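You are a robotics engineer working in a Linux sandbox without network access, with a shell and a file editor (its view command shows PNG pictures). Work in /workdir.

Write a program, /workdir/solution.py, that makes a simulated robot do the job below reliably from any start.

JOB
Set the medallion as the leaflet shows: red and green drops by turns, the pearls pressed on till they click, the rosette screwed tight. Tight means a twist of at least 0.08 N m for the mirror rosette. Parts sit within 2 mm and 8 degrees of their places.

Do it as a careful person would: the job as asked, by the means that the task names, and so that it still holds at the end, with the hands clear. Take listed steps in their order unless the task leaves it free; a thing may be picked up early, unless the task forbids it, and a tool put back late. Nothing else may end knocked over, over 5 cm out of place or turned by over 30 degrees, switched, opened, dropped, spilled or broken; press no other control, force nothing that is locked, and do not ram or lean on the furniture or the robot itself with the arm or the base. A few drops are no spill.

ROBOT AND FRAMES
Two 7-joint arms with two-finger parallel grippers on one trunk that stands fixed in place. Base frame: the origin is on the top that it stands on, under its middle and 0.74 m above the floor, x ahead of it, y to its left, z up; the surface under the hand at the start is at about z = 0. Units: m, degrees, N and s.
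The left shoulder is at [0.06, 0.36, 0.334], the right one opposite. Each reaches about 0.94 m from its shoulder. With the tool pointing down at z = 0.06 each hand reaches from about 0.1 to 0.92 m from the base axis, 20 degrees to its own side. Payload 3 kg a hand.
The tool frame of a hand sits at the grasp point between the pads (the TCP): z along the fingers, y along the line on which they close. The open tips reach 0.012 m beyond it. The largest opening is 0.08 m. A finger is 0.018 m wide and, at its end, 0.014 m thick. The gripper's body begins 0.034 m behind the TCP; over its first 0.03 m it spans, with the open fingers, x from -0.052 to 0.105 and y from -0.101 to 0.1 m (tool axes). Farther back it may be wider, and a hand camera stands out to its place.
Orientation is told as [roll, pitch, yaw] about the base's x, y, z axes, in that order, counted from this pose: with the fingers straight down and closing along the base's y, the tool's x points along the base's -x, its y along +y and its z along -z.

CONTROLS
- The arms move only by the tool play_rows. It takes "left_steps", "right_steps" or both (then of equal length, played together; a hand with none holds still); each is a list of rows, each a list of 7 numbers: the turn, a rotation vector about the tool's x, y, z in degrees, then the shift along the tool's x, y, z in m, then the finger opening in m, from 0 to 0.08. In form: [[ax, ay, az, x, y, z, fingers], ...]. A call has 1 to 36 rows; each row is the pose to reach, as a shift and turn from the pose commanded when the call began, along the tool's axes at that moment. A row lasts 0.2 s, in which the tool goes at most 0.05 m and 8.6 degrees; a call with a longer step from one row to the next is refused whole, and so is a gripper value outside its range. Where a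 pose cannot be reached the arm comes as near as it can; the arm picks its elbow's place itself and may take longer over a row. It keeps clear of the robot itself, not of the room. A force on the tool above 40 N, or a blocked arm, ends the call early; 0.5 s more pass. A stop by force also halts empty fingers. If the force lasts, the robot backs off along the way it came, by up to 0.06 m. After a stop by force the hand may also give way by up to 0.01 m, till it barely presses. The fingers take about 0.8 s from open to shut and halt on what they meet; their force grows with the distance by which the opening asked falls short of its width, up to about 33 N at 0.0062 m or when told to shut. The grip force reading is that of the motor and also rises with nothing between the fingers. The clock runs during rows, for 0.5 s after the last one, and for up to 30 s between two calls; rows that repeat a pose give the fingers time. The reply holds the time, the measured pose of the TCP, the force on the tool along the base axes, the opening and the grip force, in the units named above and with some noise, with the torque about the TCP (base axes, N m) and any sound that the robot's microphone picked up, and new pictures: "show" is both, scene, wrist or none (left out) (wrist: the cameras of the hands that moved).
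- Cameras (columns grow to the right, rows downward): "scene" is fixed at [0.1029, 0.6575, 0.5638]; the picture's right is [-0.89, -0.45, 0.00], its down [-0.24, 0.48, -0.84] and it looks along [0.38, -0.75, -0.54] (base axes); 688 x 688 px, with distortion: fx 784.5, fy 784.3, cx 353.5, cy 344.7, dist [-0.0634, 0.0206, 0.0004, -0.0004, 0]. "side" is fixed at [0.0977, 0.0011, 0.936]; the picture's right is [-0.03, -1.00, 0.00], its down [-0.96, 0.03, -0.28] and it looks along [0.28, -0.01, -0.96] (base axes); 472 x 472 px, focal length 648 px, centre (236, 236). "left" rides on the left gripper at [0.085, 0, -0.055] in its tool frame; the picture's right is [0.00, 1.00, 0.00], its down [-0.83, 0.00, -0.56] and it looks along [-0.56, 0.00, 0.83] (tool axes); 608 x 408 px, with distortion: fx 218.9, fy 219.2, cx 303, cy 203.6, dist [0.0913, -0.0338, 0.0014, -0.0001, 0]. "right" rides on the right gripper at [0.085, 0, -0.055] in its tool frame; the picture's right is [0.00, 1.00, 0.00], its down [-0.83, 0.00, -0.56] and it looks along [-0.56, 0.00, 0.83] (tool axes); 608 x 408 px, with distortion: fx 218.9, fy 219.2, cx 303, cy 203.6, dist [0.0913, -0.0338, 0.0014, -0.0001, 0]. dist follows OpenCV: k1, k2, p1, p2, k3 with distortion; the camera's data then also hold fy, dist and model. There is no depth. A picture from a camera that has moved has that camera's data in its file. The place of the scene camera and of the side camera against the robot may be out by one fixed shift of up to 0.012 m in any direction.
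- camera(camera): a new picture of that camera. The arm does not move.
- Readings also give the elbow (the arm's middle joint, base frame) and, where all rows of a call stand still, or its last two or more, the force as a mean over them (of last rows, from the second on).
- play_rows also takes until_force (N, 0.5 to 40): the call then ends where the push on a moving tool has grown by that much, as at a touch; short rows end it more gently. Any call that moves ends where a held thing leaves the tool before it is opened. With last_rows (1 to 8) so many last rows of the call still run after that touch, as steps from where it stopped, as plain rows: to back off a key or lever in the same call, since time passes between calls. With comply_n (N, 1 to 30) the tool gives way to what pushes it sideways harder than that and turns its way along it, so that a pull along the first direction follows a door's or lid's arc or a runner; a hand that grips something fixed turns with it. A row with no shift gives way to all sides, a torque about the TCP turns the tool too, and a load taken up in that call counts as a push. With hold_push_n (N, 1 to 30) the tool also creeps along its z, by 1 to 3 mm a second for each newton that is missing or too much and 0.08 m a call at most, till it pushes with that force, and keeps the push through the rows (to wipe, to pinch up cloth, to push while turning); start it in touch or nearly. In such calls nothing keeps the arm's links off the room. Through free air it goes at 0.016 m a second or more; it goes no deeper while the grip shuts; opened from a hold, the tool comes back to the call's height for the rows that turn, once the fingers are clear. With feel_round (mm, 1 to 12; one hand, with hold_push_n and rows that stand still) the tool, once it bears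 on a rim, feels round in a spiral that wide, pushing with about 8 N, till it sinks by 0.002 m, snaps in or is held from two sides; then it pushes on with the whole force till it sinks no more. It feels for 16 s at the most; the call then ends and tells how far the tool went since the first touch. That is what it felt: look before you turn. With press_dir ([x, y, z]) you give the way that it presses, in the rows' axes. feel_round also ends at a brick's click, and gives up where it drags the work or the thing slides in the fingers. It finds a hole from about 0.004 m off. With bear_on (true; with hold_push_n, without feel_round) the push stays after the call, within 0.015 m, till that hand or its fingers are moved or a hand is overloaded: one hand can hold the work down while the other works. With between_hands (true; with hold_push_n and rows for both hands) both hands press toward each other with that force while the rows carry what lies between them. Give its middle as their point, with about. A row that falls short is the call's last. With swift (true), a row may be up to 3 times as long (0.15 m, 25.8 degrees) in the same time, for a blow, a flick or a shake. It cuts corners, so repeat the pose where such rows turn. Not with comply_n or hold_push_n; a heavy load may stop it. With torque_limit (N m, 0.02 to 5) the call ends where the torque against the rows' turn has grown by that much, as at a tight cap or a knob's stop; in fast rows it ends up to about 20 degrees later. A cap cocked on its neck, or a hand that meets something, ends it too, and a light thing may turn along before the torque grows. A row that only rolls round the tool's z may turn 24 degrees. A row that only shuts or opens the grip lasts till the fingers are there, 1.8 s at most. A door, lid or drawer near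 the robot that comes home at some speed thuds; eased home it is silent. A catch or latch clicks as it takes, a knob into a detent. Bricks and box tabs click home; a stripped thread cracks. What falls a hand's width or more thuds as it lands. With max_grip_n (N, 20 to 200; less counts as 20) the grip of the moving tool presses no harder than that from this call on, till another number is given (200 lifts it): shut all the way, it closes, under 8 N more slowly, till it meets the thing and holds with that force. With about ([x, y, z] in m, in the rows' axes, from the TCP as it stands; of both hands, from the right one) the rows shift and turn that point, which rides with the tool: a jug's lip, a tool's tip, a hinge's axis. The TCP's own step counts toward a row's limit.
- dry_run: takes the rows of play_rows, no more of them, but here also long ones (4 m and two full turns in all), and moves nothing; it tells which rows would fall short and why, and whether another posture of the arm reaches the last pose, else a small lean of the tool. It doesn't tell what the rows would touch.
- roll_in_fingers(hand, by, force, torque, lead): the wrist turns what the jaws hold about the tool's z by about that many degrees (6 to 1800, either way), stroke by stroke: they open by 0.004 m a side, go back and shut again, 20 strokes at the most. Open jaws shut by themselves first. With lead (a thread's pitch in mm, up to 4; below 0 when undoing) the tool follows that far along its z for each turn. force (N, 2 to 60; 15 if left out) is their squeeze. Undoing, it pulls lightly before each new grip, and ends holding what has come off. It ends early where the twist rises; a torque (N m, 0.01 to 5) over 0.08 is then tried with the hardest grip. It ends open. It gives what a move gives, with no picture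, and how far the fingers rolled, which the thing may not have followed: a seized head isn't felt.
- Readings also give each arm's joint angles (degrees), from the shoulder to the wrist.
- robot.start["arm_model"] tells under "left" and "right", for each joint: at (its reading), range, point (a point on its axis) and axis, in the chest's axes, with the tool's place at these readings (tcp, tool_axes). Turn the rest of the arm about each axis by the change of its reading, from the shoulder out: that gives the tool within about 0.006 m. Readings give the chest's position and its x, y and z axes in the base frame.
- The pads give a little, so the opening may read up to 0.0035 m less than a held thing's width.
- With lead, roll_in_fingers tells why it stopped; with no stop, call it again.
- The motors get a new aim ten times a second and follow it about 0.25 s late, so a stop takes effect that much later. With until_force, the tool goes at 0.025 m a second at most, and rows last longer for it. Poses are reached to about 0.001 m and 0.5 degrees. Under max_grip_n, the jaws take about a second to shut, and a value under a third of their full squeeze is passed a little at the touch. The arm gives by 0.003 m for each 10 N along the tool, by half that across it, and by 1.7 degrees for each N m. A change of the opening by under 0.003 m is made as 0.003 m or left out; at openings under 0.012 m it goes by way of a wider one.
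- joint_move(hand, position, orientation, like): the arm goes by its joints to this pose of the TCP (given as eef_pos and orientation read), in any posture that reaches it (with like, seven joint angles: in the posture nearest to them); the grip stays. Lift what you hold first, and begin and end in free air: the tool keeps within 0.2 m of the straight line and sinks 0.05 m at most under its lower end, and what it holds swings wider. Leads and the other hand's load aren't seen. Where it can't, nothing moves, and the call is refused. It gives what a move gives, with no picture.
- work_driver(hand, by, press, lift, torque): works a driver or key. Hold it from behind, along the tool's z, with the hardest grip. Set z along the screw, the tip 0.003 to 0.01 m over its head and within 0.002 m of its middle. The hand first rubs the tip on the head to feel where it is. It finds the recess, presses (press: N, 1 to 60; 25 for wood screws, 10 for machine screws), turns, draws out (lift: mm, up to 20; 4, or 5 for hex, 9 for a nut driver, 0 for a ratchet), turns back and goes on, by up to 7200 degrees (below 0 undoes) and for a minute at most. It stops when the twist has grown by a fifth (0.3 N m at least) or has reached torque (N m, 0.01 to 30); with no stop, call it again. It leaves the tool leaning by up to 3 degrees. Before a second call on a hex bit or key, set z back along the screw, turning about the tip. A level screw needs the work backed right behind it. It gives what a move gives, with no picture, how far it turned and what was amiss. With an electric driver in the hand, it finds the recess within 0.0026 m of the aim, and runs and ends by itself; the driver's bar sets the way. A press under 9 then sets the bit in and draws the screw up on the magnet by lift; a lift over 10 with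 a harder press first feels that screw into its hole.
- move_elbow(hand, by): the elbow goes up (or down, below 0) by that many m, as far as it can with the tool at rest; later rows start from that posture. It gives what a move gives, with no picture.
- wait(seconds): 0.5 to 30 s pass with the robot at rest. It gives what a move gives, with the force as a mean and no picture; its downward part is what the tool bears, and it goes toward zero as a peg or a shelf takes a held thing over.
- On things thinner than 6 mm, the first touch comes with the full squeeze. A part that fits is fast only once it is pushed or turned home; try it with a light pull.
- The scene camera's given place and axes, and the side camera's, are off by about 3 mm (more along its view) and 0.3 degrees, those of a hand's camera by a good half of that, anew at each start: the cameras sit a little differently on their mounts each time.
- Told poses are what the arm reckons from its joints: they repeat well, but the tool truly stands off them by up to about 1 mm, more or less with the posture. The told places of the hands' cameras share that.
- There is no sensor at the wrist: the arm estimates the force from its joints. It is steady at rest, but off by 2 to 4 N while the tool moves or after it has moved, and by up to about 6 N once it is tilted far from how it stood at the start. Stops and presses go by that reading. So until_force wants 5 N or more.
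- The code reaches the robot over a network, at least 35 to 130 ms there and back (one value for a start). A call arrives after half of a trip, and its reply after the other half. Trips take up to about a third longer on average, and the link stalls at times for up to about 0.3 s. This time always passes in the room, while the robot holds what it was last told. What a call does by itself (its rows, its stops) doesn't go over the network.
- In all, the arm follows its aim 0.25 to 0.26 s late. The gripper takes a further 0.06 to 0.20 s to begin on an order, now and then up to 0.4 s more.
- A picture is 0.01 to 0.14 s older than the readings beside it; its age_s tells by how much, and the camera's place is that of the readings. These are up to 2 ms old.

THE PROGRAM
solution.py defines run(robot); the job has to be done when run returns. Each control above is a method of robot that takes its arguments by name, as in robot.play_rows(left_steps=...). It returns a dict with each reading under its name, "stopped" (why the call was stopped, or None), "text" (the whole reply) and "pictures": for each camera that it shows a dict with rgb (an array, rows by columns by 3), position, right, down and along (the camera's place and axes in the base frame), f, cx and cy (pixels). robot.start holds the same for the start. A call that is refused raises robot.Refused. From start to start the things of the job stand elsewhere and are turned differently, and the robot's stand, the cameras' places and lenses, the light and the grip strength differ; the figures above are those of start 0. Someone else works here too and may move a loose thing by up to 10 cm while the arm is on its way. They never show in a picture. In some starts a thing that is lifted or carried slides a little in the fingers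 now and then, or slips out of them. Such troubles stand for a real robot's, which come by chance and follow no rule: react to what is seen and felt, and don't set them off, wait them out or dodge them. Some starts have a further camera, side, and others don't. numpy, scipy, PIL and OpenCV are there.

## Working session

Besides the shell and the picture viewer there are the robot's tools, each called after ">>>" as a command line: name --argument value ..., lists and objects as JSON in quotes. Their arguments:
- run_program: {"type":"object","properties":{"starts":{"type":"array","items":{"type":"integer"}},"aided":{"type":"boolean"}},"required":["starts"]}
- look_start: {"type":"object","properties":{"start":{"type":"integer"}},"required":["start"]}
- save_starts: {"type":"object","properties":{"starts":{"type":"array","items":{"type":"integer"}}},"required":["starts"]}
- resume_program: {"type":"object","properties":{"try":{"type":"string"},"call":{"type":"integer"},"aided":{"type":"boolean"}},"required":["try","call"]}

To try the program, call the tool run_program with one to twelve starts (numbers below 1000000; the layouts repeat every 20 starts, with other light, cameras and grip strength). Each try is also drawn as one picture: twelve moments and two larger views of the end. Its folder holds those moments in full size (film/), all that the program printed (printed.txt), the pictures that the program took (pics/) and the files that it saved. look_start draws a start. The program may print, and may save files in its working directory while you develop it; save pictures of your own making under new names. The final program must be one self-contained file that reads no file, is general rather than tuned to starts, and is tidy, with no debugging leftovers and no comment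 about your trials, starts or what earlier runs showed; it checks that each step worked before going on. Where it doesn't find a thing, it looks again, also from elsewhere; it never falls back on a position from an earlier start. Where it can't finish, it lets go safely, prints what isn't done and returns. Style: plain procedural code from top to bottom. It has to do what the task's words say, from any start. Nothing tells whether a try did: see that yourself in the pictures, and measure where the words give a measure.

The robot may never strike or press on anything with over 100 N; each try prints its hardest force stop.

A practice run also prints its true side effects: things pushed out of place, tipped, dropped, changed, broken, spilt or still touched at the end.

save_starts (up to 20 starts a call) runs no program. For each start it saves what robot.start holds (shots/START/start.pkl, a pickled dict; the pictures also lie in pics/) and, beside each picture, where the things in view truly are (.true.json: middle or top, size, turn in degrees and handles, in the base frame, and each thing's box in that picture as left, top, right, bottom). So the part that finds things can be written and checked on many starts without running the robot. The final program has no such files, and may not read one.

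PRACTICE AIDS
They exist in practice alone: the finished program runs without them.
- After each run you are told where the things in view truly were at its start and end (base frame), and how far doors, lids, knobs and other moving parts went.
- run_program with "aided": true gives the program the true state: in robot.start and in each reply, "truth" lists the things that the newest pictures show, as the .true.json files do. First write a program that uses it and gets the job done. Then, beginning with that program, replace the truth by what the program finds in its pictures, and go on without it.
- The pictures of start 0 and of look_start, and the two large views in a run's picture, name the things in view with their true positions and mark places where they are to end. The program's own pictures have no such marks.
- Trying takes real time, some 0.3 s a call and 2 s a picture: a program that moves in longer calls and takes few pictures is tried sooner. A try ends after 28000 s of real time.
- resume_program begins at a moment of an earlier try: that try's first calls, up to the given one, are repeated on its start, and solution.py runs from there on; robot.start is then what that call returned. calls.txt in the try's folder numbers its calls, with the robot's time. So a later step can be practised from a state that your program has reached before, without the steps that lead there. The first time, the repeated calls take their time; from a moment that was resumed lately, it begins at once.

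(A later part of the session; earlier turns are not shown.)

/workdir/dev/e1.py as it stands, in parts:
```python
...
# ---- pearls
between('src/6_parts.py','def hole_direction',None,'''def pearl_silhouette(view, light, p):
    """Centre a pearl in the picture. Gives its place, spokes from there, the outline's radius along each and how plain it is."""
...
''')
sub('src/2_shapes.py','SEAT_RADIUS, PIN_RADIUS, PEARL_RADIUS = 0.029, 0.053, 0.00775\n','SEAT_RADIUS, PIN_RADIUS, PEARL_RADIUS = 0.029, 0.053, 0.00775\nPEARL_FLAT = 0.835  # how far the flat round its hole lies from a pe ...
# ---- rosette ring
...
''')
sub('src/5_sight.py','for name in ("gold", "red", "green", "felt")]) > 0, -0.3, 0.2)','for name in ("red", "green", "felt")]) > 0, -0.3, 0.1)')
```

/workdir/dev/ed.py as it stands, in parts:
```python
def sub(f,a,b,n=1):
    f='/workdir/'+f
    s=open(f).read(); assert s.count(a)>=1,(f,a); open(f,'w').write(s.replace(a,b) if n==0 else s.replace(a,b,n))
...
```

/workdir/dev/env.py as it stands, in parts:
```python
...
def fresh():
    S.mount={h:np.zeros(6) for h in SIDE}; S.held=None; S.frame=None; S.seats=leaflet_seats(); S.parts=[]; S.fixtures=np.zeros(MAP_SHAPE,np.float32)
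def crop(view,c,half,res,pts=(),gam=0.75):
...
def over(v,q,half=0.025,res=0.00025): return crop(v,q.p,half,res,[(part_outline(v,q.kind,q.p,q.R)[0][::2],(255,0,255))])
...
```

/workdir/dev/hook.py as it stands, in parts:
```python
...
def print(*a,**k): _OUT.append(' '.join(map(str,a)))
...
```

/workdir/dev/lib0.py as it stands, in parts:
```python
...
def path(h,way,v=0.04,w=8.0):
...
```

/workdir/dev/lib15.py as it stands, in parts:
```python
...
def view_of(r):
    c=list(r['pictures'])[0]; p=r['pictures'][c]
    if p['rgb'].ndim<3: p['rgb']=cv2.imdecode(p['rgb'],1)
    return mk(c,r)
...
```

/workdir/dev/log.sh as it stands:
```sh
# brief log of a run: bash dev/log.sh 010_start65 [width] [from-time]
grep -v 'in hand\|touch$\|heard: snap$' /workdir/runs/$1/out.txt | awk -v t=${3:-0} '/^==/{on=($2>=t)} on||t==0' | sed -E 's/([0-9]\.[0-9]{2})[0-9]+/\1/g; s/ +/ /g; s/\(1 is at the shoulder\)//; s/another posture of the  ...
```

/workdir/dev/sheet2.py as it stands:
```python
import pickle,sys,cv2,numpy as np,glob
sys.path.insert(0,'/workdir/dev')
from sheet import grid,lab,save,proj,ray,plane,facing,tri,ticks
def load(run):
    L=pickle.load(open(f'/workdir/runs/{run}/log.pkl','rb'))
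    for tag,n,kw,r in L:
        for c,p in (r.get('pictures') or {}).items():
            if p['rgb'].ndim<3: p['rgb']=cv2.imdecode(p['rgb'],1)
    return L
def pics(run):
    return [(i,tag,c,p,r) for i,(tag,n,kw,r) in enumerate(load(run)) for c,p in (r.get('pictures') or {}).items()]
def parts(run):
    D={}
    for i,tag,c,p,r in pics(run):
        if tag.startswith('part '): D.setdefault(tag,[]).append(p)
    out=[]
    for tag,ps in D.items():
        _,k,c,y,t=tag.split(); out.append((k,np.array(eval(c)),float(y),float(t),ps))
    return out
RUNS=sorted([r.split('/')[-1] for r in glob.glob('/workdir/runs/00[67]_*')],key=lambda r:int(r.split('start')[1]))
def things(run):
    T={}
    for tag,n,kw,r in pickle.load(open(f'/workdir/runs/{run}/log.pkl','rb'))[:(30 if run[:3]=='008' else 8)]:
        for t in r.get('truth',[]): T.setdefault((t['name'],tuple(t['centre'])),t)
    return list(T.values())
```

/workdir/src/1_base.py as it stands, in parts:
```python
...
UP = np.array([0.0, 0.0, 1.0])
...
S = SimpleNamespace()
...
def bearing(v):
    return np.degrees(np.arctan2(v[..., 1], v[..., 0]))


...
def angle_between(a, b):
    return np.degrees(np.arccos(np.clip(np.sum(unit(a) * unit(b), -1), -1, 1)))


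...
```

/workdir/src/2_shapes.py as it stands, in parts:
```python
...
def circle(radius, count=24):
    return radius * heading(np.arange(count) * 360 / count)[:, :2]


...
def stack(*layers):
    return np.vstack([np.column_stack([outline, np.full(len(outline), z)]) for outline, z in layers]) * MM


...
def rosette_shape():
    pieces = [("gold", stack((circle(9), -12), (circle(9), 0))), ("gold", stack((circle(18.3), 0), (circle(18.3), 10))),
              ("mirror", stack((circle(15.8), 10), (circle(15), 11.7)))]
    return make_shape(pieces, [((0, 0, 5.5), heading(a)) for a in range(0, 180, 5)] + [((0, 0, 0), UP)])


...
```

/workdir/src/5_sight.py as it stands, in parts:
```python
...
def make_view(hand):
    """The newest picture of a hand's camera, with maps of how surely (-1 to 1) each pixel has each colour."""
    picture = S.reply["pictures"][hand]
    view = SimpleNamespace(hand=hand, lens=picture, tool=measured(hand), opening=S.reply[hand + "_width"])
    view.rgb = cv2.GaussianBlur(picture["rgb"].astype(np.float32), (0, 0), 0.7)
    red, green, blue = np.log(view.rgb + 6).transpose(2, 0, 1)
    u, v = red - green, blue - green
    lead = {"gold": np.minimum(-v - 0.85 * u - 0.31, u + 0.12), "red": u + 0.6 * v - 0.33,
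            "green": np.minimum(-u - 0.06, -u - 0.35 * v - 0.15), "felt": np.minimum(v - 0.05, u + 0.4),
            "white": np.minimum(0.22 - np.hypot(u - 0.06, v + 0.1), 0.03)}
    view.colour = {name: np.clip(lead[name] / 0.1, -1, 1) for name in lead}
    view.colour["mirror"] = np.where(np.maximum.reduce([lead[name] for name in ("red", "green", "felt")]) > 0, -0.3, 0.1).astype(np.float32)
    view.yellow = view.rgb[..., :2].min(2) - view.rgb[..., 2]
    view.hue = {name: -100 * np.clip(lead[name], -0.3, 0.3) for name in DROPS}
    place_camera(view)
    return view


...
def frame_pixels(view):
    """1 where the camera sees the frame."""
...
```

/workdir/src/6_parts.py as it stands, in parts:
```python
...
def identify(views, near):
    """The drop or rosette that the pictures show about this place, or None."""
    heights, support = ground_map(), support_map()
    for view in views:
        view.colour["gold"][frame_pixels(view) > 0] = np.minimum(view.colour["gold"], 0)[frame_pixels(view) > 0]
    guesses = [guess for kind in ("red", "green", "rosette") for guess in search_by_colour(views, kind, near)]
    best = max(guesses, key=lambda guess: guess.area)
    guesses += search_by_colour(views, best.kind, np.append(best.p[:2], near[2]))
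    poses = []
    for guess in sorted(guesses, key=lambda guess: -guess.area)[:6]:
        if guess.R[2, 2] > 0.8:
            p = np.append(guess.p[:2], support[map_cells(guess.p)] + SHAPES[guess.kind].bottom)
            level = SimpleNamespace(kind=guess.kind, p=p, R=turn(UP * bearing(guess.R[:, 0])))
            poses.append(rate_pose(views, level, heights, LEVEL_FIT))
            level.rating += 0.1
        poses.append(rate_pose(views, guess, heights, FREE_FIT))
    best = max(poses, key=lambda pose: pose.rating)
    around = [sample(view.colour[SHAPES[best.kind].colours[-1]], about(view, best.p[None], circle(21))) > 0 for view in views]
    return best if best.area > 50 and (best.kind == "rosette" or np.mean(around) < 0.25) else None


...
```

```bash
cd /workdir && cat dev/lib15.py dev/env.py; ls; ls runs 2>/dev/null | tail -20
```

```text
exec(open('/workdir/dev/env.py').read())
import re
def episodes(run):
    """(start time, kind, place) of each advance, with the seen place"""
    E=[]
    for l in open(f'/workdir/runs/{run}/out.txt'):
        if l.startswith('=='): a=l.split(); E.append(dict(t=float(a[1]),kind=a[3],p=None,lines=[]))
        elif E:
            E[-1]['lines'].append(l.rstrip())
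            m=re.match(r'\s+seen (\w+) \[(.*?)\]',l)
            if m: E[-1]['p']=np.array(list(map(float,m[2].split())))*MM; E[-1]['kind']=m[1]
    for a,b in zip(E,E[1:]+[dict(t=1e9)]): a['end']=b['t']
    return E
def load_lazy(run):
    return pickle.load(open(f'/workdir/runs/{run}/log.pkl','rb'))
def view_of(r):
    c=list(r['pictures'])[0]; p=r['pictures'][c]
    if p['rgb'].ndim<3: p['rgb']=cv2.imdecode(p['rgb'],1)
    return mk(c,r)
def calib(L):
    fresh(); V=[view_of(r) for t,n,kw,r in L[1:40] if r.get('pictures')][:16]
    sweep=V[0:4]+V[8:12]
    S.frame=find_frame(V[0:4]) or find_frame(sweep)
    fit_frame(V[4:8],True); fit_frame(V[12:16],True)
    for v in V: place_camera(v)
    map_fixtures(sweep)
    return sweep
def ep_views(L,e):
    return [view_of(r) for t,n,kw,r in L[1:] if r.get('pictures') and e['t']<r['t']<=e['end']]
import sys,glob,time
sys.path.insert(0,'/workdir/dev')
import sheet2 as sh
import os
for _f in sorted(glob.glob('/workdir/src/*.py')): exec(compile(open(_f).read(),_f,'exec'))
np.set_printoptions(precision=2,suppress=True,linewidth=170)
def mk(c,r):
    S.reply=r; return make_view(c)
def fresh():
    S.mount={h:np.zeros(6) for h in SIDE}; S.held=None; S.frame=None; S.seats=leaflet_seats(); S.parts=[]; S.fixtures=np.zeros(MAP_SHAPE,np.float32)
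def crop(view,c,half,res,pts=(),gam=0.75):
    d=unit(c-view.place); a=unit(np.cross(d,UP+[1e-3,0,0])); b=np.cross(d,a); t=np.arange(-half,half+res/2,res)
    X=c+t[None,:,None]*a+t[:,None,None]*b
    im=cv2.remap(view.lens['rgb'],pixels(view,X),None,cv2.INTER_CUBIC); im=np.ascontiguousarray(((im/255.)**gam*255).astype(np.uint8))
    for P,col in pts:
        if len(P)==0: continue
        w=P-view.place; w=view.place+w*(np.linalg.norm(c-view.place)/(w@d))[:,None]-c
        for u,v in zip((w@a+half)/res,(w@b+half)/res): cv2.circle(im,(int(u*16),int(v*16)),10,col,-1,cv2.LINE_AA,4)
    return im
import pickle
S.rng=np.random.default_rng(0)
def setup(run):
    fresh(); S.mount=pickle.load(open('/workdir/dev/cal.pkl','rb'))[run]
    fr=[np.array(t['centre']) for t in sh.things(run) if 'frame' in t['name']][0]*[1,1,0]+UP*PLATE_TOP
    S.frame=SimpleNamespace(p=fr,R=np.eye(3)); S.fixtures[235:476,int((fr[1]+0.36)/MM):int((fr[1]+0.84)/MM)]=0.01
    S.level=S.fixtures.copy(); D={}
    for i,tag,c,p,r in sh.pics(run):
        if tag.startswith('part '): D.setdefault(tag,[]).append((c,r))
    for tag,L in D.items():
        _,k,c,y,t=tag.split(); yield k,np.array(eval(c)),float(y),float(t),[mk(*a) for a in L]
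def over(v,q,half=0.025,res=0.00025): return crop(v,q.p,half,res,[(part_outline(v,q.kind,q.p,q.R)[0][::2],(255,0,255))])
R8=['008_start20','008_start21','008_start29','008_start34','008_start37']
def setup8(run):
    fresh(); P=sh.pics(run); V=[mk(c,r) for i,tag,c,p,r in P if tag=='survey']
    S.frame=find_frame(V)
    for h in SIDE: fit_frame([mk(c,r) for i,tag,c,p,r in P if tag=='calib' and c==h],True)
    for v in V: place_camera(v)
    return V
dev
pics
runs
shots
solution.py
src
start0
v
009_start40
009_start45
009_start50
009_start59
010_start60
010_start65
010_start67
010_start68
011_start69
011_start74
011_start77
011_start78
011_start80
011_start87
012_start100
012_start107
012_start89
012_start91
012_start94
012_start97
```

```bash
cd /workdir; ls dev; cat dev/ed.py; python -c "
import pickle
R=pickle.load(open('dev/rosettes.pkl','rb'))
for r in R: print(r['run'],r['k'],r['near'],r['p'],len(r['replies']))
" 2>&1 | tail -50
```

```text
build.sh
c1.py
c2.py
cal.pkl
e1.py
e2.py
ed.py
env.py
hook.py
kin.py
lib0.py
lib15.py
lib21.py
log.sh
lst.py
main.py
pearls.pkl
rosettes.pkl
sheet.py
sheet2.py
surveys.pkl
t1.py
t10.py
t11.py
t12.py
t13.py
t14.py
t15.py
t16.py
t17.py
t18.py
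t19.py
t2.py
t20.py
t21.py
t22.py
t23.py
t24.py
t25.py
t26.py
t27.py
t28.py
t29.py
t3.py
t4.py
t5.py
t6.py
t7.py
t8.py
t9.py
x1.py
x2.py
x3.py
x4.py
def sub(f,a,b,n=1):
    f='/workdir/'+f
    s=open(f).read(); assert s.count(a)>=1,(f,a); open(f,'w').write(s.replace(a,b) if n==0 else s.replace(a,b,n))
def between(f,a,b,new):
    f='/workdir/'+f
    s=open(f).read(); i=s.index(a); j=s.index(b,i) if b else len(s); open(f,'w').write(s[:i]+new+s[j:])
010_start65 0 [ 0.4674 -0.227   0.0216] [ 0.4675 -0.2262  0.0221] 6
011_start69 0 [ 0.4102 -0.1848  0.0224] [ 0.4093 -0.1841  0.0225] 6
011_start74 0 [ 0.4249 -0.0723  0.0226] [ 0.4245 -0.0717  0.0223] 6
011_start77 0 [ 0.5207 -0.1319  0.0176] [ 0.5176 -0.1311  0.0181] 4
011_start77 1 [0.2822 0.0415 0.0291] [0.2928 0.0476 0.0198] 5
011_start77 2 [0.2819 0.042  0.0304] [0.2961 0.0513 0.0195] 5
011_start77 3 [0.2823 0.0424 0.0289] [0.2946 0.0486 0.0197] 5
011_start78 0 [ 0.488  -0.18    0.0121] [ 0.4881 -0.1796  0.0136] 4
011_start78 1 [0.2817 0.0423 0.0254] [0.2814 0.0376 0.0223] 6
011_start80 0 [ 0.4928 -0.1296  0.0039] [ 0.4894 -0.1312  0.0137] 4
011_start80 1 [0.2828 0.0363 0.0248] [0.2833 0.0417 0.0235] 4
011_start80 2 [0.2815 0.0365 0.0231] [0.2799 0.0357 0.0223] 6
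011_start87 0 [ 0.4453 -0.1888  0.022 ] [ 0.4449 -0.1891  0.0222] 6
012_start91 0 [ 0.4512 -0.2094  0.0224] [ 0.4505 -0.2096  0.0221] 6
012_start94 0 [ 0.4241 -0.0706  0.0223] [ 0.4228 -0.0698  0.0228] 6
012_start97 0 [ 0.5191 -0.1307  0.0164] [ 0.5173 -0.1289  0.0173] 4
012_start97 1 [0.2821 0.0422 0.0224] [0.2804 0.0418 0.0177] 4
012_start97 2 [0.2817 0.0416 0.0278] [0.2933 0.0241 0.0174] 4
012_start97 3 [0.282  0.042  0.0267] [0.286  0.0214 0.0225] 4
012_start100 0 [ 0.4888 -0.1314  0.0112] [ 0.488  -0.1313  0.014 ] 4
012_start100 1 [0.2826 0.0426 0.0258] [0.282  0.0387 0.0225] 6
012_start107 0 [ 0.445 -0.187  0.022] [ 0.4449 -0.1867  0.0225] 6
012_start107 1 [0.282  0.0426 0.0268] None 6
012_start107 2 [0.283 0.044 0.022] None 6
012_start107 3 [0.283 0.044 0.022] None 6
```

```bash
cd /workdir && bash dev/log.sh 012_start107 190 700 | head -90
```

```text
== 711.7 right pearl [ 356.5 -134. 16. ]
 hole 3 1.82 66.54 0.97 0.95
 seen pearl [ 357. -133.7 15.8] tilt 0.0 yaw 1.39e-12 0
 unwind [-55.7, -47, 109.5, 152, 81.3, 44.2, -136.2] [89, -5, -38.9, 141.5, -4.6, 42.5, -66.4]
 plan True 0.01 [ 357. -133.7 23.8] [ 0. 0. 105.] 0.02
 grip [0.3 0.2 0.3] width 0.01 0.01
 frame 0.74 [0.3 0.1 0.8] -0.22
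 lowered [[0.4, 0.1, 0.6], [0.5, 0.1, 0.3], [-0.2, 0.1, -0.5]] [ 0.2 0.1 -0.6] height 0.6 [-0.5, -1.3, 0.6]
 press [0.4 0.8 0.1] [-5, -2.9, 15.1] 1
 frame 0.74 [369.8 -39.3 34.5] -0.12
 home? pearl 120 [-0.1 -0. -0.2] 0.81
== 764.3 right pearl [251.5 163. 16. ]
 hole 6 0.95 33.32 0.83 0.92
 seen pearl [253.2 163.3 15.9] tilt 0.0 yaw -5.03e-11 0
 plan True 0.0 [253.2 163.3 23.9] [ 0. 0. 140.] 0.02
 grip [-0.5 -0.4 -0.1] width 0.01 0.01
 frame 0.78 [ 0.5 -0.1 -0.5] -0.43
 lowered [[-0, -0, 0.5], [0.1, -0.1, 0.1], [-0, -0, -0.4]] [-0.2 0.2 -1.5] height 1.5 [-1, -2.1, 1.2]
 press [-0.2 0.2 1. ] [-2.1, -4, 12.1] 1
 frame 0.67 [370. -39.4 34.2] -0.27
 home? pearl 300 [ 0.1 0. -0. ] 0.83
== 827.5 left pearl [ 215.5 -254. 6. ]
 >> 455 play_rows left hand OOR: row 20 (row 20: the arm would meet the other arm; short by 0.03 m and 4.0 degrees)
 >> 457 play_rows left hand OOR: row 2 (row 2: the arm would meet the robot's body; short by 0.00 m and 1.0 degrees)
 hole 6 1.88 86.95 0.58 0.60
 seen pearl [ 216. -253.9 5.3] tilt 0.0 yaw 4.38e-12 0
 >> 467 dry_run left hand would fall short: row 3, 4, 5, 6, 7, 8, 9, 10, 11, 12, 13, 14, 15, 16, 17, 18, 19, 20, 21, 22, 23, 24, 25, 26 (row 3: the arm would meet the robot's body; short by 
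 plan True 1.42 [ 216. -253.9 13.3] [ 0. 0. -10.] 0.02
 grip [ 0.4 -0.1 -0.2] width 0.01 0.01
 frame 0.75 [-0.4 -0.2 0. ] -0.04
 lowered [[0.2, 0.5, -0], [-0.5, -0.9, 0.5], [-0.2, 0.5, -0.4]] [ 0.9 0.3 -1.2] height 1.2 [-1.6, 1.1, 2.5]
 press [ 0.6 -0.6 0.5] [-1.3, 4.2, 14.9] 1
 frame 0.71 [369.8 -39.8 33.9] -0.11
 home? pearl 180 [-0. -0.1 0.1] 0.85
== 896.2 left pearl [ 245.5 -105.5 16. ]
 hole 6 0.82 26.10 0.63 0.83
 seen pearl [ 246. -106.7 15.7] tilt 0.0 yaw 2.75e-11 0
 plan True 0.37 [ 246. -106.7 23.7] [ 0. 0. -165.] 0.02
 grip [-0.4 -0.4 -0.1] width 0.01 0.01
 frame 0.7 [ 1.1 0.3 -0.1] -0.24
 lowered [[-1.3, 0.5, 0.2], [0.3, 0.2, 0], [-0.3, -0.3, 0.4]] [-0.1 0.1 -1.7] height 1.7 [0.2, 1.1, 3.5]
 press [ 1.2 -1.2 0.8] [-3.9, 4.5, 18.7] 1
 frame 0.71 [369.9 -39.9 33.8] -0.15
 home? pearl 0 [0.2 0. 0.2] 0.84
== 962.7 right rosette [ 445. -187. 22.]
 seen rosette [ 444.9 -186.7 22.5] tilt 0.0 yaw 134.60 91.98
 plan True 0.0 [ 444.9 -186.7 38. ] [ 0. 0. 95.] 0.04
 grip [-0.2 -0. -0.2] width 0.03 0.03
 frame 0.73 [0.4 0.4 0.5] -0.27
 slipped
 down [0. 0.6 4.8] [283.2 43.3 37.7] [0.1, -0.1, 135.2] tilt 0.29
== 996.9 right rosette [282. 42.6 26.8]
 not there
survey [ 0.4 -0. 0. ] [('rosette', [283, 44, 22], 0, 1.0), ('pearl', [259, 48, 16], 0, 0.1), ('pearl', [498, 294, 6], 0, 0.06), ('pearl', [481, 298, 6], 0, 0.05), ('pearl', [262, 33, 16], 0,
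== 1028.9 left rosette [283. 44. 22.]
 not there
survey [ 0.4 -0. 0. ] [('pearl', [483, 301, 6], 0, 0.08), ('pearl', [496, 295, 6], 0, 0.08), ('pearl', [274, 43, 16], 0, 0.05), ('pearl', [484, 394, 6], 0, 0.04)]
survey [ 0.4 -0. 0. ] [('rosette', [283, 44, 22], 0, 1.0), ('pearl', [496, 294, 6], 0, 0.14), ('pearl', [273, 34, 16], 0, 0.1), ('pearl', [255, 46, 16], 0, 0.08), ('pearl', [481, 301, 6], 0,
== 1122.7 right rosette [283. 44. 22.]
 >> 605 play_rows right hand OOR: row 6 (row 6: the arm would meet the robot's body; short by 0.01 m and 1.0 degrees)
 >> 607 play_rows right hand OOR: row 7 (row 7: the arm would meet the robot's body; short by 0.03 m and 4.0 degrees)
 not there
survey [ 0.4 -0. 0. ] [('rosette', [283, 45, 22], 0, 1.0), ('pearl', [277, 34, 16], 0, 0.07), ('pearl', [258, 45, 16], 0, 0.07), ('pearl', [484, 300, 6], 0, 0.06)]
== 1160.4 left rosette [283. 45. 22.]
 not there
survey [ 0.4 -0. 0. ] [('red', [375, -106, 16], 50, 1.0), ('pearl', [499, 292, 6], 0, 0.12), ('pearl', [486, 298, 6], 0, 0.07), ('pearl', [274, 43, 16], 0, 0.06), ('pearl', [481, 394, 6], 0,
survey [ 0.4 -0. 0. ] [('rosette', [282, 44, 22], 0, 1.0), ('pearl', [481, 298, 6], 0, 0.14), ('pearl', [502, 292, 6], 0, 0.09), ('pearl', [258, 46, 16], 0, 0.08), ('pearl', [276, 55, 16], 0
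END 1252.8 [('rosette', False, False)]
```

```bash
cd /workdir && cat dev/t29.py; cat > dev/t30.py <<'E'
exec(open('/workdir/dev/lib15.py').read())
R=pickle.load(open('/workdir/dev/rosettes.pkl','rb'))
def load(r):
    fresh(); S.mount=r['mount']; S.frame=r['frame']; S.level=r['level']; S.fixtures=r['fixtures']
    return [view_of(x) for x in r['replies'][:3]]
if __name__=='__main__':
    rows=[]
    for r in R:
        if r['run'][4:] in ('start107','start65','start94'):
            V=load(r); c=r['p'] if r['p'] is not None else np.array([.283,.044,.022])
            rows.append(np.hstack([crop(v,c+UP*0.006,0.03,0.00025) for v in V]))
    rows=[np.hstack(rows[i:i+2]) for i in range(0,len(rows)-1,2)]
    cv2.imwrite('/workdir/v/a.png',np.vstack(rows)[...,::-1])
E
python dev/t30.py
```

```text
# collect all rosette inspections (with true place from the run's log where known)
exec(open('/workdir/dev/lib15.py').read())
out=[]
for run in ['010_start65','011_start69','011_start74','011_start77','011_start78','011_start80','011_start87','012_start91','012_start94','012_start97','012_start100','012_start107']:
    L=load_lazy(run); calib(L); T=[float(l.split()[1]) for l in open(f'/workdir/runs/{run}/out.txt') if l.startswith('==')]
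    heads=[l for l in open(f'/workdir/runs/{run}/out.txt') if l.startswith('==')]
    E=[(e,h) for e,h in zip(episodes(run),heads) if e['kind']=='rosette']
    for k,(e,h) in enumerate(E[:4]):
        R=[r for t,nn,kw,r in L[1:] if r.get('pictures') and e['t']<r['t']<=e['end']][:6]
        near=np.array(list(map(float,re.search(r'\[(.*)\]',h)[1].split())))*MM
        for r in R: view_of(r)
        out.append(dict(run=run,k=k,near=near,p=e['p'],replies=R,mount=S.mount,frame=S.frame,level=S.level.astype(np.float16),fixtures=S.fixtures.astype(np.float16),lines=e['lines']))
        print(run,k,near*1e3,[re.sub(r'(\.\d)\d+',r'\1',l.strip()) for l in e['lines'] if 'seen' in l or 'in hand' in l])
pickle.dump(out,open('/workdir/dev/rosettes.pkl','wb'))
```

View /workdir/v/a.png

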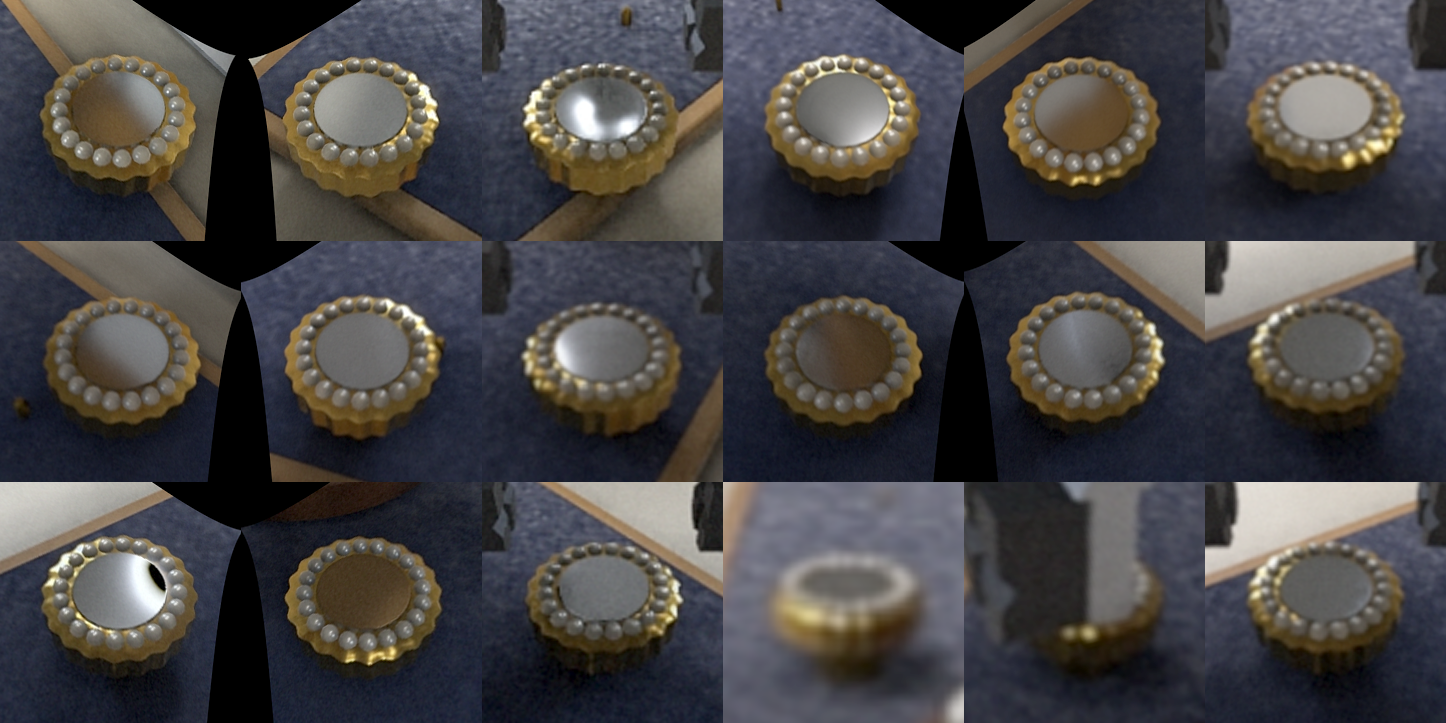

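```bash
cd /workdir && cat > dev/t31.py <<'E'
exec(open('/workdir/dev/t30.py').read().split("if __name__")[0])
rows=[]
for r in R:
    if r['run'][4:] in ('start107',) and r['k']<3:
        V=load(r); c=r['p'] if r['p'] is not None else np.array([.283,.044,.022])
        ims=[]
        for v in V:
            ims.append(crop(v,c+UP*0.006,0.03,0.00025,gam=0.5))
            keep=v.lens['rgb']
            v.lens=dict(v.lens,rgb=(np.dstack([v.colour['gold'],v.colour['white']/0.3,v.colour['felt']])*127+127).clip(0,255).astype(np.uint8))
            ims.append(crop(v,c+UP*0.006,0.03,0.00025,gam=1))
        rows.append(np.hstack(ims))
cv2.imwrite('/workdir/v/a.png',np.vstack(rows)[...,::-1])
E
python dev/t31.py
```

```text
(no output)
```

View /workdir/v/a.png

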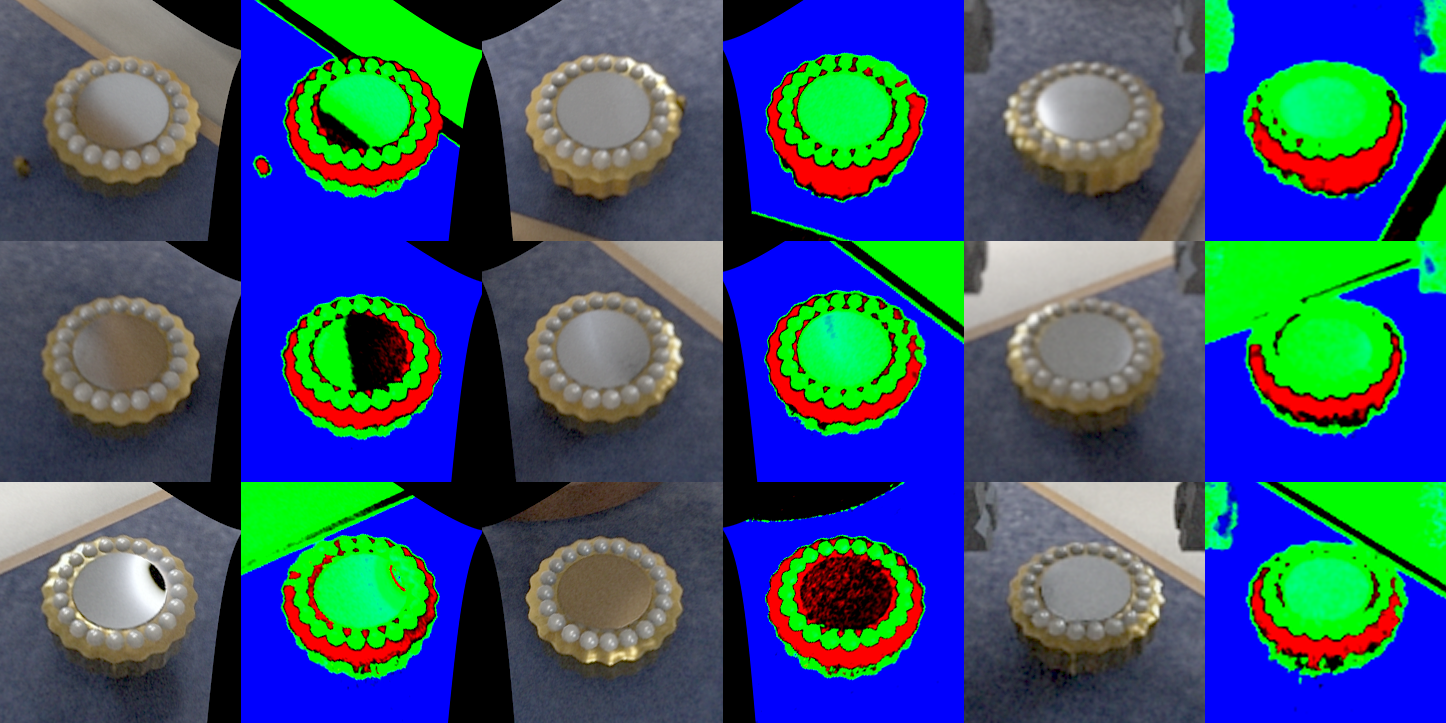

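```bash
cd /workdir && cat dev/t3.py | head -30; python - <<'E'
import sys; sys.path.insert(0,'dev')
from ed import *
sub('src/2_shapes.py','''[("gold", stack((circle(9), -12), (circle(9), 0))), ("gold", stack((circle(18.3), 0), (circle(18.3), 10))),''','''[("brass", stack((circle(9), -12), (circle(9), 0))), ("brass", stack((circle(18.3), 0), (circle(18.3), 10))),''')
sub('src/5_sight.py','''    view.colour["mirror"] = np.where(np.maximum.reduce([lead[name] for name in ("red", "green", "felt")]) > 0, -0.3, 0.1).astype(np.float32)
''','''    coloured = np.maximum.reduce([lead[name] for name in ("red", "green", "felt")]) > 0
    view.colour["mirror"] = np.where(coloured, -0.5, 0.1).astype(np.float32)
    view.colour["brass"] = np.where(coloured, -1, np.maximum(view.colour["gold"], -0.3)).astype(np.float32)
''')
sub('src/6_parts.py','''        view.colour["gold"][frame_pixels(view) > 0] = np.minimum(view.colour["gold"], 0)[frame_pixels(view) > 0]
''','''        for metal in ("gold", "brass"):
            view.colour[metal] = np.minimum(view.colour[metal], 1 - frame_pixels(view))
''')
E
cat > dev/t32.py <<'E'
exec(open('/workdir/dev/t30.py').read().split("if __name__")[0])
rows=[]
for r in R:
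    V=load(r); t=time.time(); f=identify(V,r['near'])
    old=[re.sub(r'(\.\d)\d+',r'\1',l.strip()) for l in r['lines'] if 'seen' in l]
    print(r['run'],r['k'],None if f is None else (f.kind,(f.p*1e3).round(1),round(float(angle_between(f.R[:,2],UP))),round(f.area),round(f.fit,2)),old, round(time.time()-t,1))
    if f is not None: rows.append(np.hstack([over(v,f,0.03,0.0005) for v in V]))
while len(rows)%4: rows.append(rows[0]*0)
cv2.imwrite('/workdir/v/a.png',np.vstack([np.hstack(rows[i:i+4]) for i in range(0,len(rows),4)])[...,::-1])
E
python dev/t32.py
```

```text
from env import *
E={};ims=[];t0=time.time();n=0
for run in sh.RUNS:
    for k,c,y,t,V6 in setup(run):
        for V in (V6[:3],V6[3:]):
            if not V or k=='pearl': continue
            near=c+S.rng.normal(0,[3e-3,3e-3,2e-3]); n+=1
            q=identify(V,near)
            if q is None: print('NONE',run,k,c,t); continue
            e=(q.p-c)*1e3; tl=angle_between(q.R[:,2],UP)
            ang=[tl-t, wrap(bearing(q.R[:,0])-y)*(k!='rosette')]
            E.setdefault((k,t>3),[]).append([*e,*ang,q.area,q.fit])
            if q.kind!=k or abs(e).max()>(1.8 if t<3 else 3.5) or abs(ang[0])>(0.1 if t<3 else 9) or abs(ang[1])>(4 if t<3 else 12):
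                print(run[4:],k,q.kind,c*1e3,t,V[0].hand[0],'e',e,np.round(ang),'s %.0f q %.2f'%(q.area,q.fit),[(p.kind[:2],int(angle_between(p.R[:,2],UP)),round(float(p.rating),2)) for p in sorted(S.dbg,key=lambda p:-p.rating)[:5]])
                ims+=[sh.lab(over(v,q),f'{run[9:]} {k} {t}') for v in V]
for k in sorted(E): a=np.array(E[k]); print(k,len(a),'med',np.median(a,0),'sd',a.std(0)[:5],'min',a.min(0)[5:])
print((time.time()-t0)/n); sh.save('a',sh.grid(ims[:36],6))
fa=[]
for run in sh.RUNS[:5]:
    for k,c,y,t,V6 in setup(run):
        if k=='pearl': q=identify(V6[:3],c); fa.append((int(q.area),q.kind,round(q.fit,2)) if q else 0)
print(fa)
010_start65 0 ('rosette', array([ 467.5, -226.1,   22.1]), 0, 288, np.float64(0.6)) ['seen rosette [ 467.5 -226.2   22.1] tilt 0.0 yaw -63.6 255.8'] 1.1
011_start69 0 ('rosette', array([ 409.3, -184. ,   22.5]), 0, 205, np.float64(0.59)) ['seen rosette [ 409.3 -184.1   22.5] tilt 0.0 yaw -140.7 128.1'] 1.0
011_start74 0 ('rosette', array([424.5, -71.8,  22.3]), 0, 168, np.float64(0.58)) ['seen rosette [424.5 -71.7  22.3] tilt 0.0 yaw -121.4 104.7'] 1.0
011_start77 0 ('rosette', array([ 517.6, -131.1,   18.1]), 141, 735, np.float64(0.64)) ['seen rosette [ 517.6 -131.1   18.1] tilt 140.7 yaw -85.1 661.6'] 0.7
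011_start77 1 ('rosette', array([292.8,  47.6,  20. ]), 179, 958, np.float64(0.72)) ['seen rosette [292.8  47.6  19.8] tilt 178.3 yaw -68.4 838.6'] 0.7
011_start77 2 ('rosette', array([296.1,  51.2,  19.6]), 178, 972, np.float64(0.73)) ['seen rosette [296.1  51.3  19.5] tilt 177.8 yaw -55.6 849.2'] 0.8
011_start77 3 ('rosette', array([294.6,  48.6,  19.7]), 179, 929, np.float64(0.73)) ['seen rosette [294.6  48.6  19.7] tilt 177.9 yaw -57.3 830.4'] 0.8
011_start78 0 ('rosette', array([ 487.9, -179.9,   13.6]), 59, 358, np.float64(0.61)) ['seen rosette [ 488.1 -179.6   13.6] tilt 56.2 yaw 11.0 328.4'] 0.7
011_start78 1 ('rosette', array([281.2,  37.6,  22.2]), 0, 180, np.float64(0.56)) ['seen rosette [281.4  37.6  22.3] tilt 1.4 yaw -99.1 150.4'] 1.0
011_start80 0 ('rosette', array([ 489.4, -131.2,   13.7]), 56, 388, np.float64(0.6)) ['seen rosette [ 489.4 -131.2   13.7] tilt 55.9 yaw 8.1 406.1'] 0.8
011_start80 1 ('rosette', array([283.3,  41.6,  23.5]), 56, 415, np.float64(0.54)) ['seen rosette [283.3  41.7  23.5] tilt 56.2 yaw 49.0 399.1'] 0.7
011_start80 2 ('rosette', array([280. ,  35.7,  22.3]), 0, 193, np.float64(0.6)) ['seen rosette [279.9  35.7  22.3] tilt 0.0 yaw -155.9 115.6'] 1.0
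011_start87 0 ('rosette', array([ 444.9, -189.1,   22.2]), 0, 252, np.float64(0.6)) ['seen rosette [ 444.9 -189.1   22.2] tilt 0.0 yaw -111.5 211.0'] 0.9
012_start91 0 ('rosette', array([ 450.5, -209.7,   22.2]), 0, 260, np.float64(0.62)) ['seen rosette [ 450.5 -209.6   22.1] tilt 0.0 yaw 150.0 185.4'] 1.0
012_start94 0 ('rosette', array([422.8, -69.8,  22.8]), 0, 161, np.float64(0.54)) ['seen rosette [422.8 -69.8  22.8] tilt 0.0 yaw -14.8 86.0'] 0.9
012_start97 0 ('rosette', array([ 521.6, -129.3,   18.5]), 147, 718, np.float64(0.41)) ['seen rosette [ 517.3 -128.9   17.3] tilt 140.8 yaw 5.5 700.4'] 0.8
012_start97 1 ('rosette', array([282.4,  40.7,  20. ]), 177, 831, np.float64(0.58)) ['seen rosette [280.4  41.8  17.7] tilt 148.1 yaw -100.8 761.1'] 0.8
012_start97 2 ('rosette', array([293.9,  27.3,  19.8]), 179, 729, np.float64(0.59)) ['seen rosette [293.3  24.1  17.4] tilt 142.5 yaw -48.7 665.5'] 0.7
012_start97 3 ('rosette', array([286. ,  21.4,  22.5]), 58, 307, np.float64(0.61)) ['seen rosette [286.   21.4  22.5] tilt 58.4 yaw 84.1 262.3'] 0.7
012_start100 0 ('rosette', array([ 488.5, -131.2,   14.4]), 57, 389, np.float64(0.56)) ['seen rosette [ 488.  -131.3   14. ] tilt 59.5 yaw 63.4 346.6'] 0.7
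012_start100 1 ('rosette', array([282. ,  38.7,  22.5]), 0, 205, np.float64(0.57)) ['seen rosette [282.   38.7  22.5] tilt 0.0 yaw -163.6 97.5'] 0.9
012_start107 0 ('rosette', array([ 444.9, -186.7,   22.5]), 0, 199, np.float64(0.61)) ['seen rosette [ 444.9 -186.7   22.5] tilt 0.0 yaw 134.6 91.9'] 0.9
012_start107 1 ('rosette', array([282.8,  43.7,  22.6]), 0, 126, np.float64(0.58)) [] 0.9
012_start107 2 ('rosette', array([282.6,  43.9,  22.3]), 0, 126, np.float64(0.59)) [] 0.9
012_start107 3 ('rosette', array([282.7,  44.2,  21.8]), 0, 79, np.float64(0.68)) [] 0.8
```

View /workdir/v/a.png

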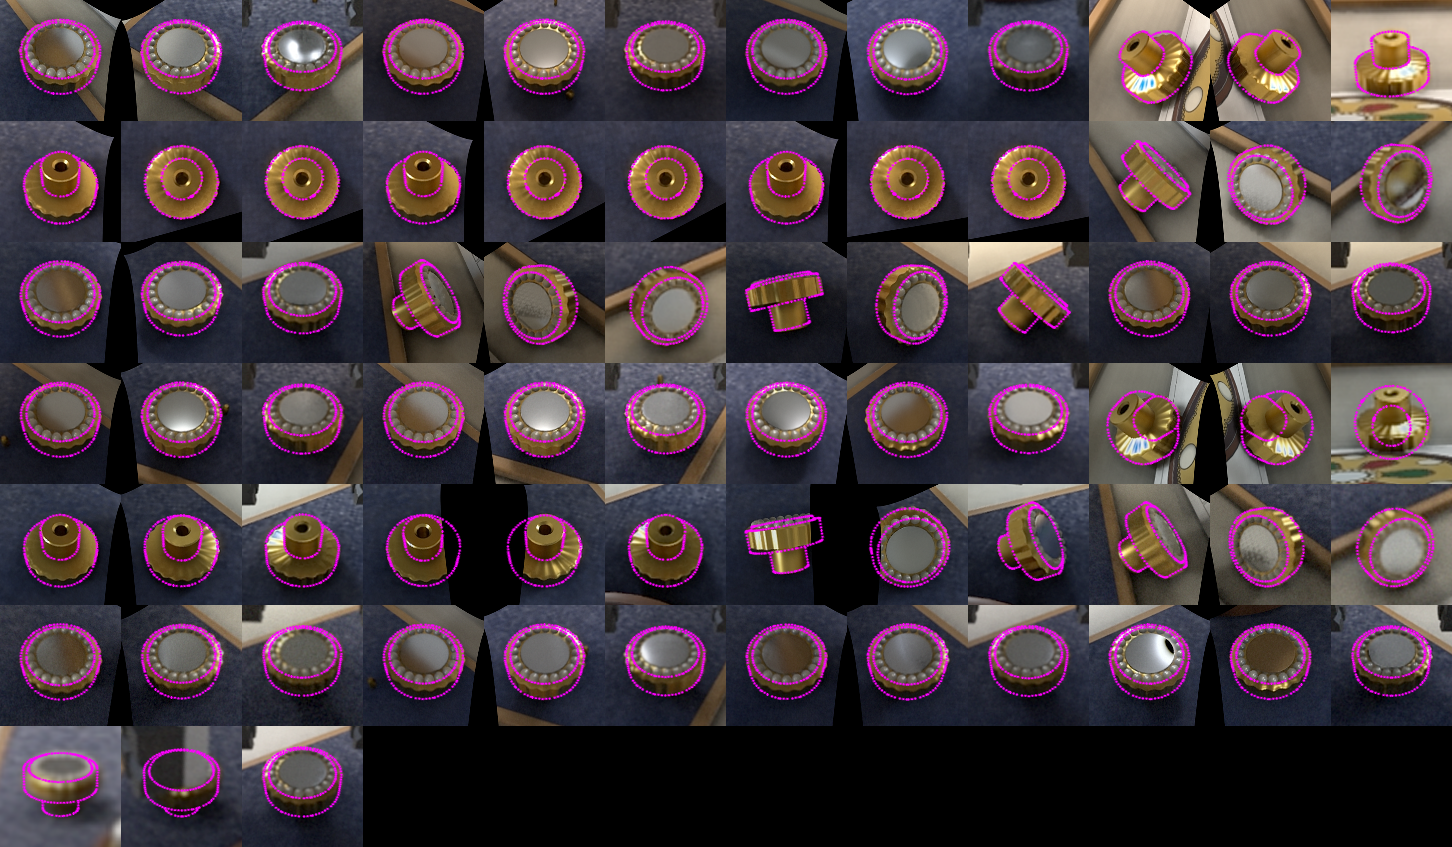

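```bash
cd /workdir && cat > dev/t33.py <<'E'
exec(open('/workdir/dev/t30.py').read().split("if __name__")[0])
t=time.time()
for r in R:
    if r['p'] is None or 'tilt 0.0' in ''.join(l for l in r['lines'] if 'seen' in l): continue
    V=load(r); out=[]
    for seed in range(8):
        S.rng=np.random.default_rng(seed)
        f=identify(V,r['near'])
        out.append('None' if f is None else '%s%3d/%3d/%d/%.2f'%(f.kind[:2],angle_between(f.R[:,2],UP),bearing(f.R[:,2])%360,f.area,f.fit))
    print(r['run'][4:],r['k'],' '.join(out))
print(time.time()-t)
E
python dev/t33.py
```

```text
start77 0 ro140/  5/733/0.64 ro137/128/707/0.40 ro156/190/699/0.48 ro158/216/697/0.49 ro159/196/721/0.44 ro161/196/706/0.45 ro159/165/698/0.44 ro140/  5/718/0.64
start77 1 ro178/271/964/0.72 ro178/274/963/0.71 ro178/273/969/0.73 ro178/273/983/0.72 ro178/272/958/0.71 ro178/272/971/0.73 ro178/275/971/0.71 ro178/265/966/0.72
start77 2 ro178/264/959/0.73 ro177/253/973/0.74 ro177/251/966/0.73 ro177/253/974/0.73 ro178/267/976/0.72 ro177/255/937/0.74 ro177/255/973/0.74 ro178/261/973/0.73
start77 3 ro161/278/948/0.56 ro178/290/978/0.72 ro178/274/957/0.73 ro178/289/979/0.73 ro178/272/969/0.73 ro178/288/968/0.72 ro178/288/977/0.72 ro178/272/974/0.73
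start78 0 ro 58/  2/371/0.60 ro 58/  2/351/0.61 ro 58/  2/364/0.60 ro 58/  2/357/0.61 ro 58/  2/350/0.60 ro 58/  2/356/0.61 ro 58/  2/353/0.61 ro 58/  2/368/0.61
start78 1 ro  0/196/179/0.57 ro  0/187/186/0.57 ro  0/198/181/0.57 ro  0/199/180/0.57 ro  0/197/179/0.56 ro  0/200/185/0.56 ro  0/196/179/0.57 ro  0/199/179/0.57
start80 0 ro 55/  0/387/0.60 ro 56/359/404/0.61 ro 57/  1/400/0.59 ro 56/  0/387/0.60 ro 56/  0/404/0.60 ro 56/  0/390/0.60 ro 56/  0/404/0.60 ro 56/  0/399/0.60
start80 1 ro 57/ 91/421/0.55 ro 56/ 92/428/0.54 ro 56/ 92/415/0.55 ro 56/ 92/418/0.54 ro 56/ 92/430/0.53 ro 57/ 91/419/0.55 ro 56/ 92/425/0.53 ro 56/ 92/417/0.54
start97 0 ro135/167/729/0.44 ro159/190/720/0.48 ro157/164/712/0.46 ro158/202/721/0.49 ro158/191/729/0.48 ro138/161/760/0.43 ro148/  1/758/0.59 ro158/188/715/0.48
start97 1 ro177/292/810/0.58 ro177/278/829/0.58 ro145/190/802/0.46 ro177/283/840/0.58 ro178/307/835/0.58 ro178/300/820/0.58 ro177/286/832/0.58 ro177/277/834/0.58
start97 2 ro178/318/757/0.59 ro156/336/750/0.48 ro158/ 83/733/0.51 ro178/305/735/0.58 ro178/312/766/0.59 ro178/306/700/0.59 ro162/334/727/0.50 ro178/313/743/0.59
start97 3 ro 58/ 73/304/0.60 ro 57/ 69/291/0.59 ro 58/ 73/297/0.61 ro 58/ 73/310/0.61 ro 58/ 73/308/0.61 ro 58/ 73/302/0.61 ro 58/ 73/314/0.61 ro 58/ 73/303/0.61
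start100 0 ro 56/  2/390/0.56 ro 59/  2/379/0.57 ro 59/  2/382/0.58 ro 59/  2/393/0.58 ro 59/  2/387/0.57 ro 59/  2/374/0.57 ro 59/  2/388/0.58 ro 59/  2/382/0.57
91.9592559337616
```

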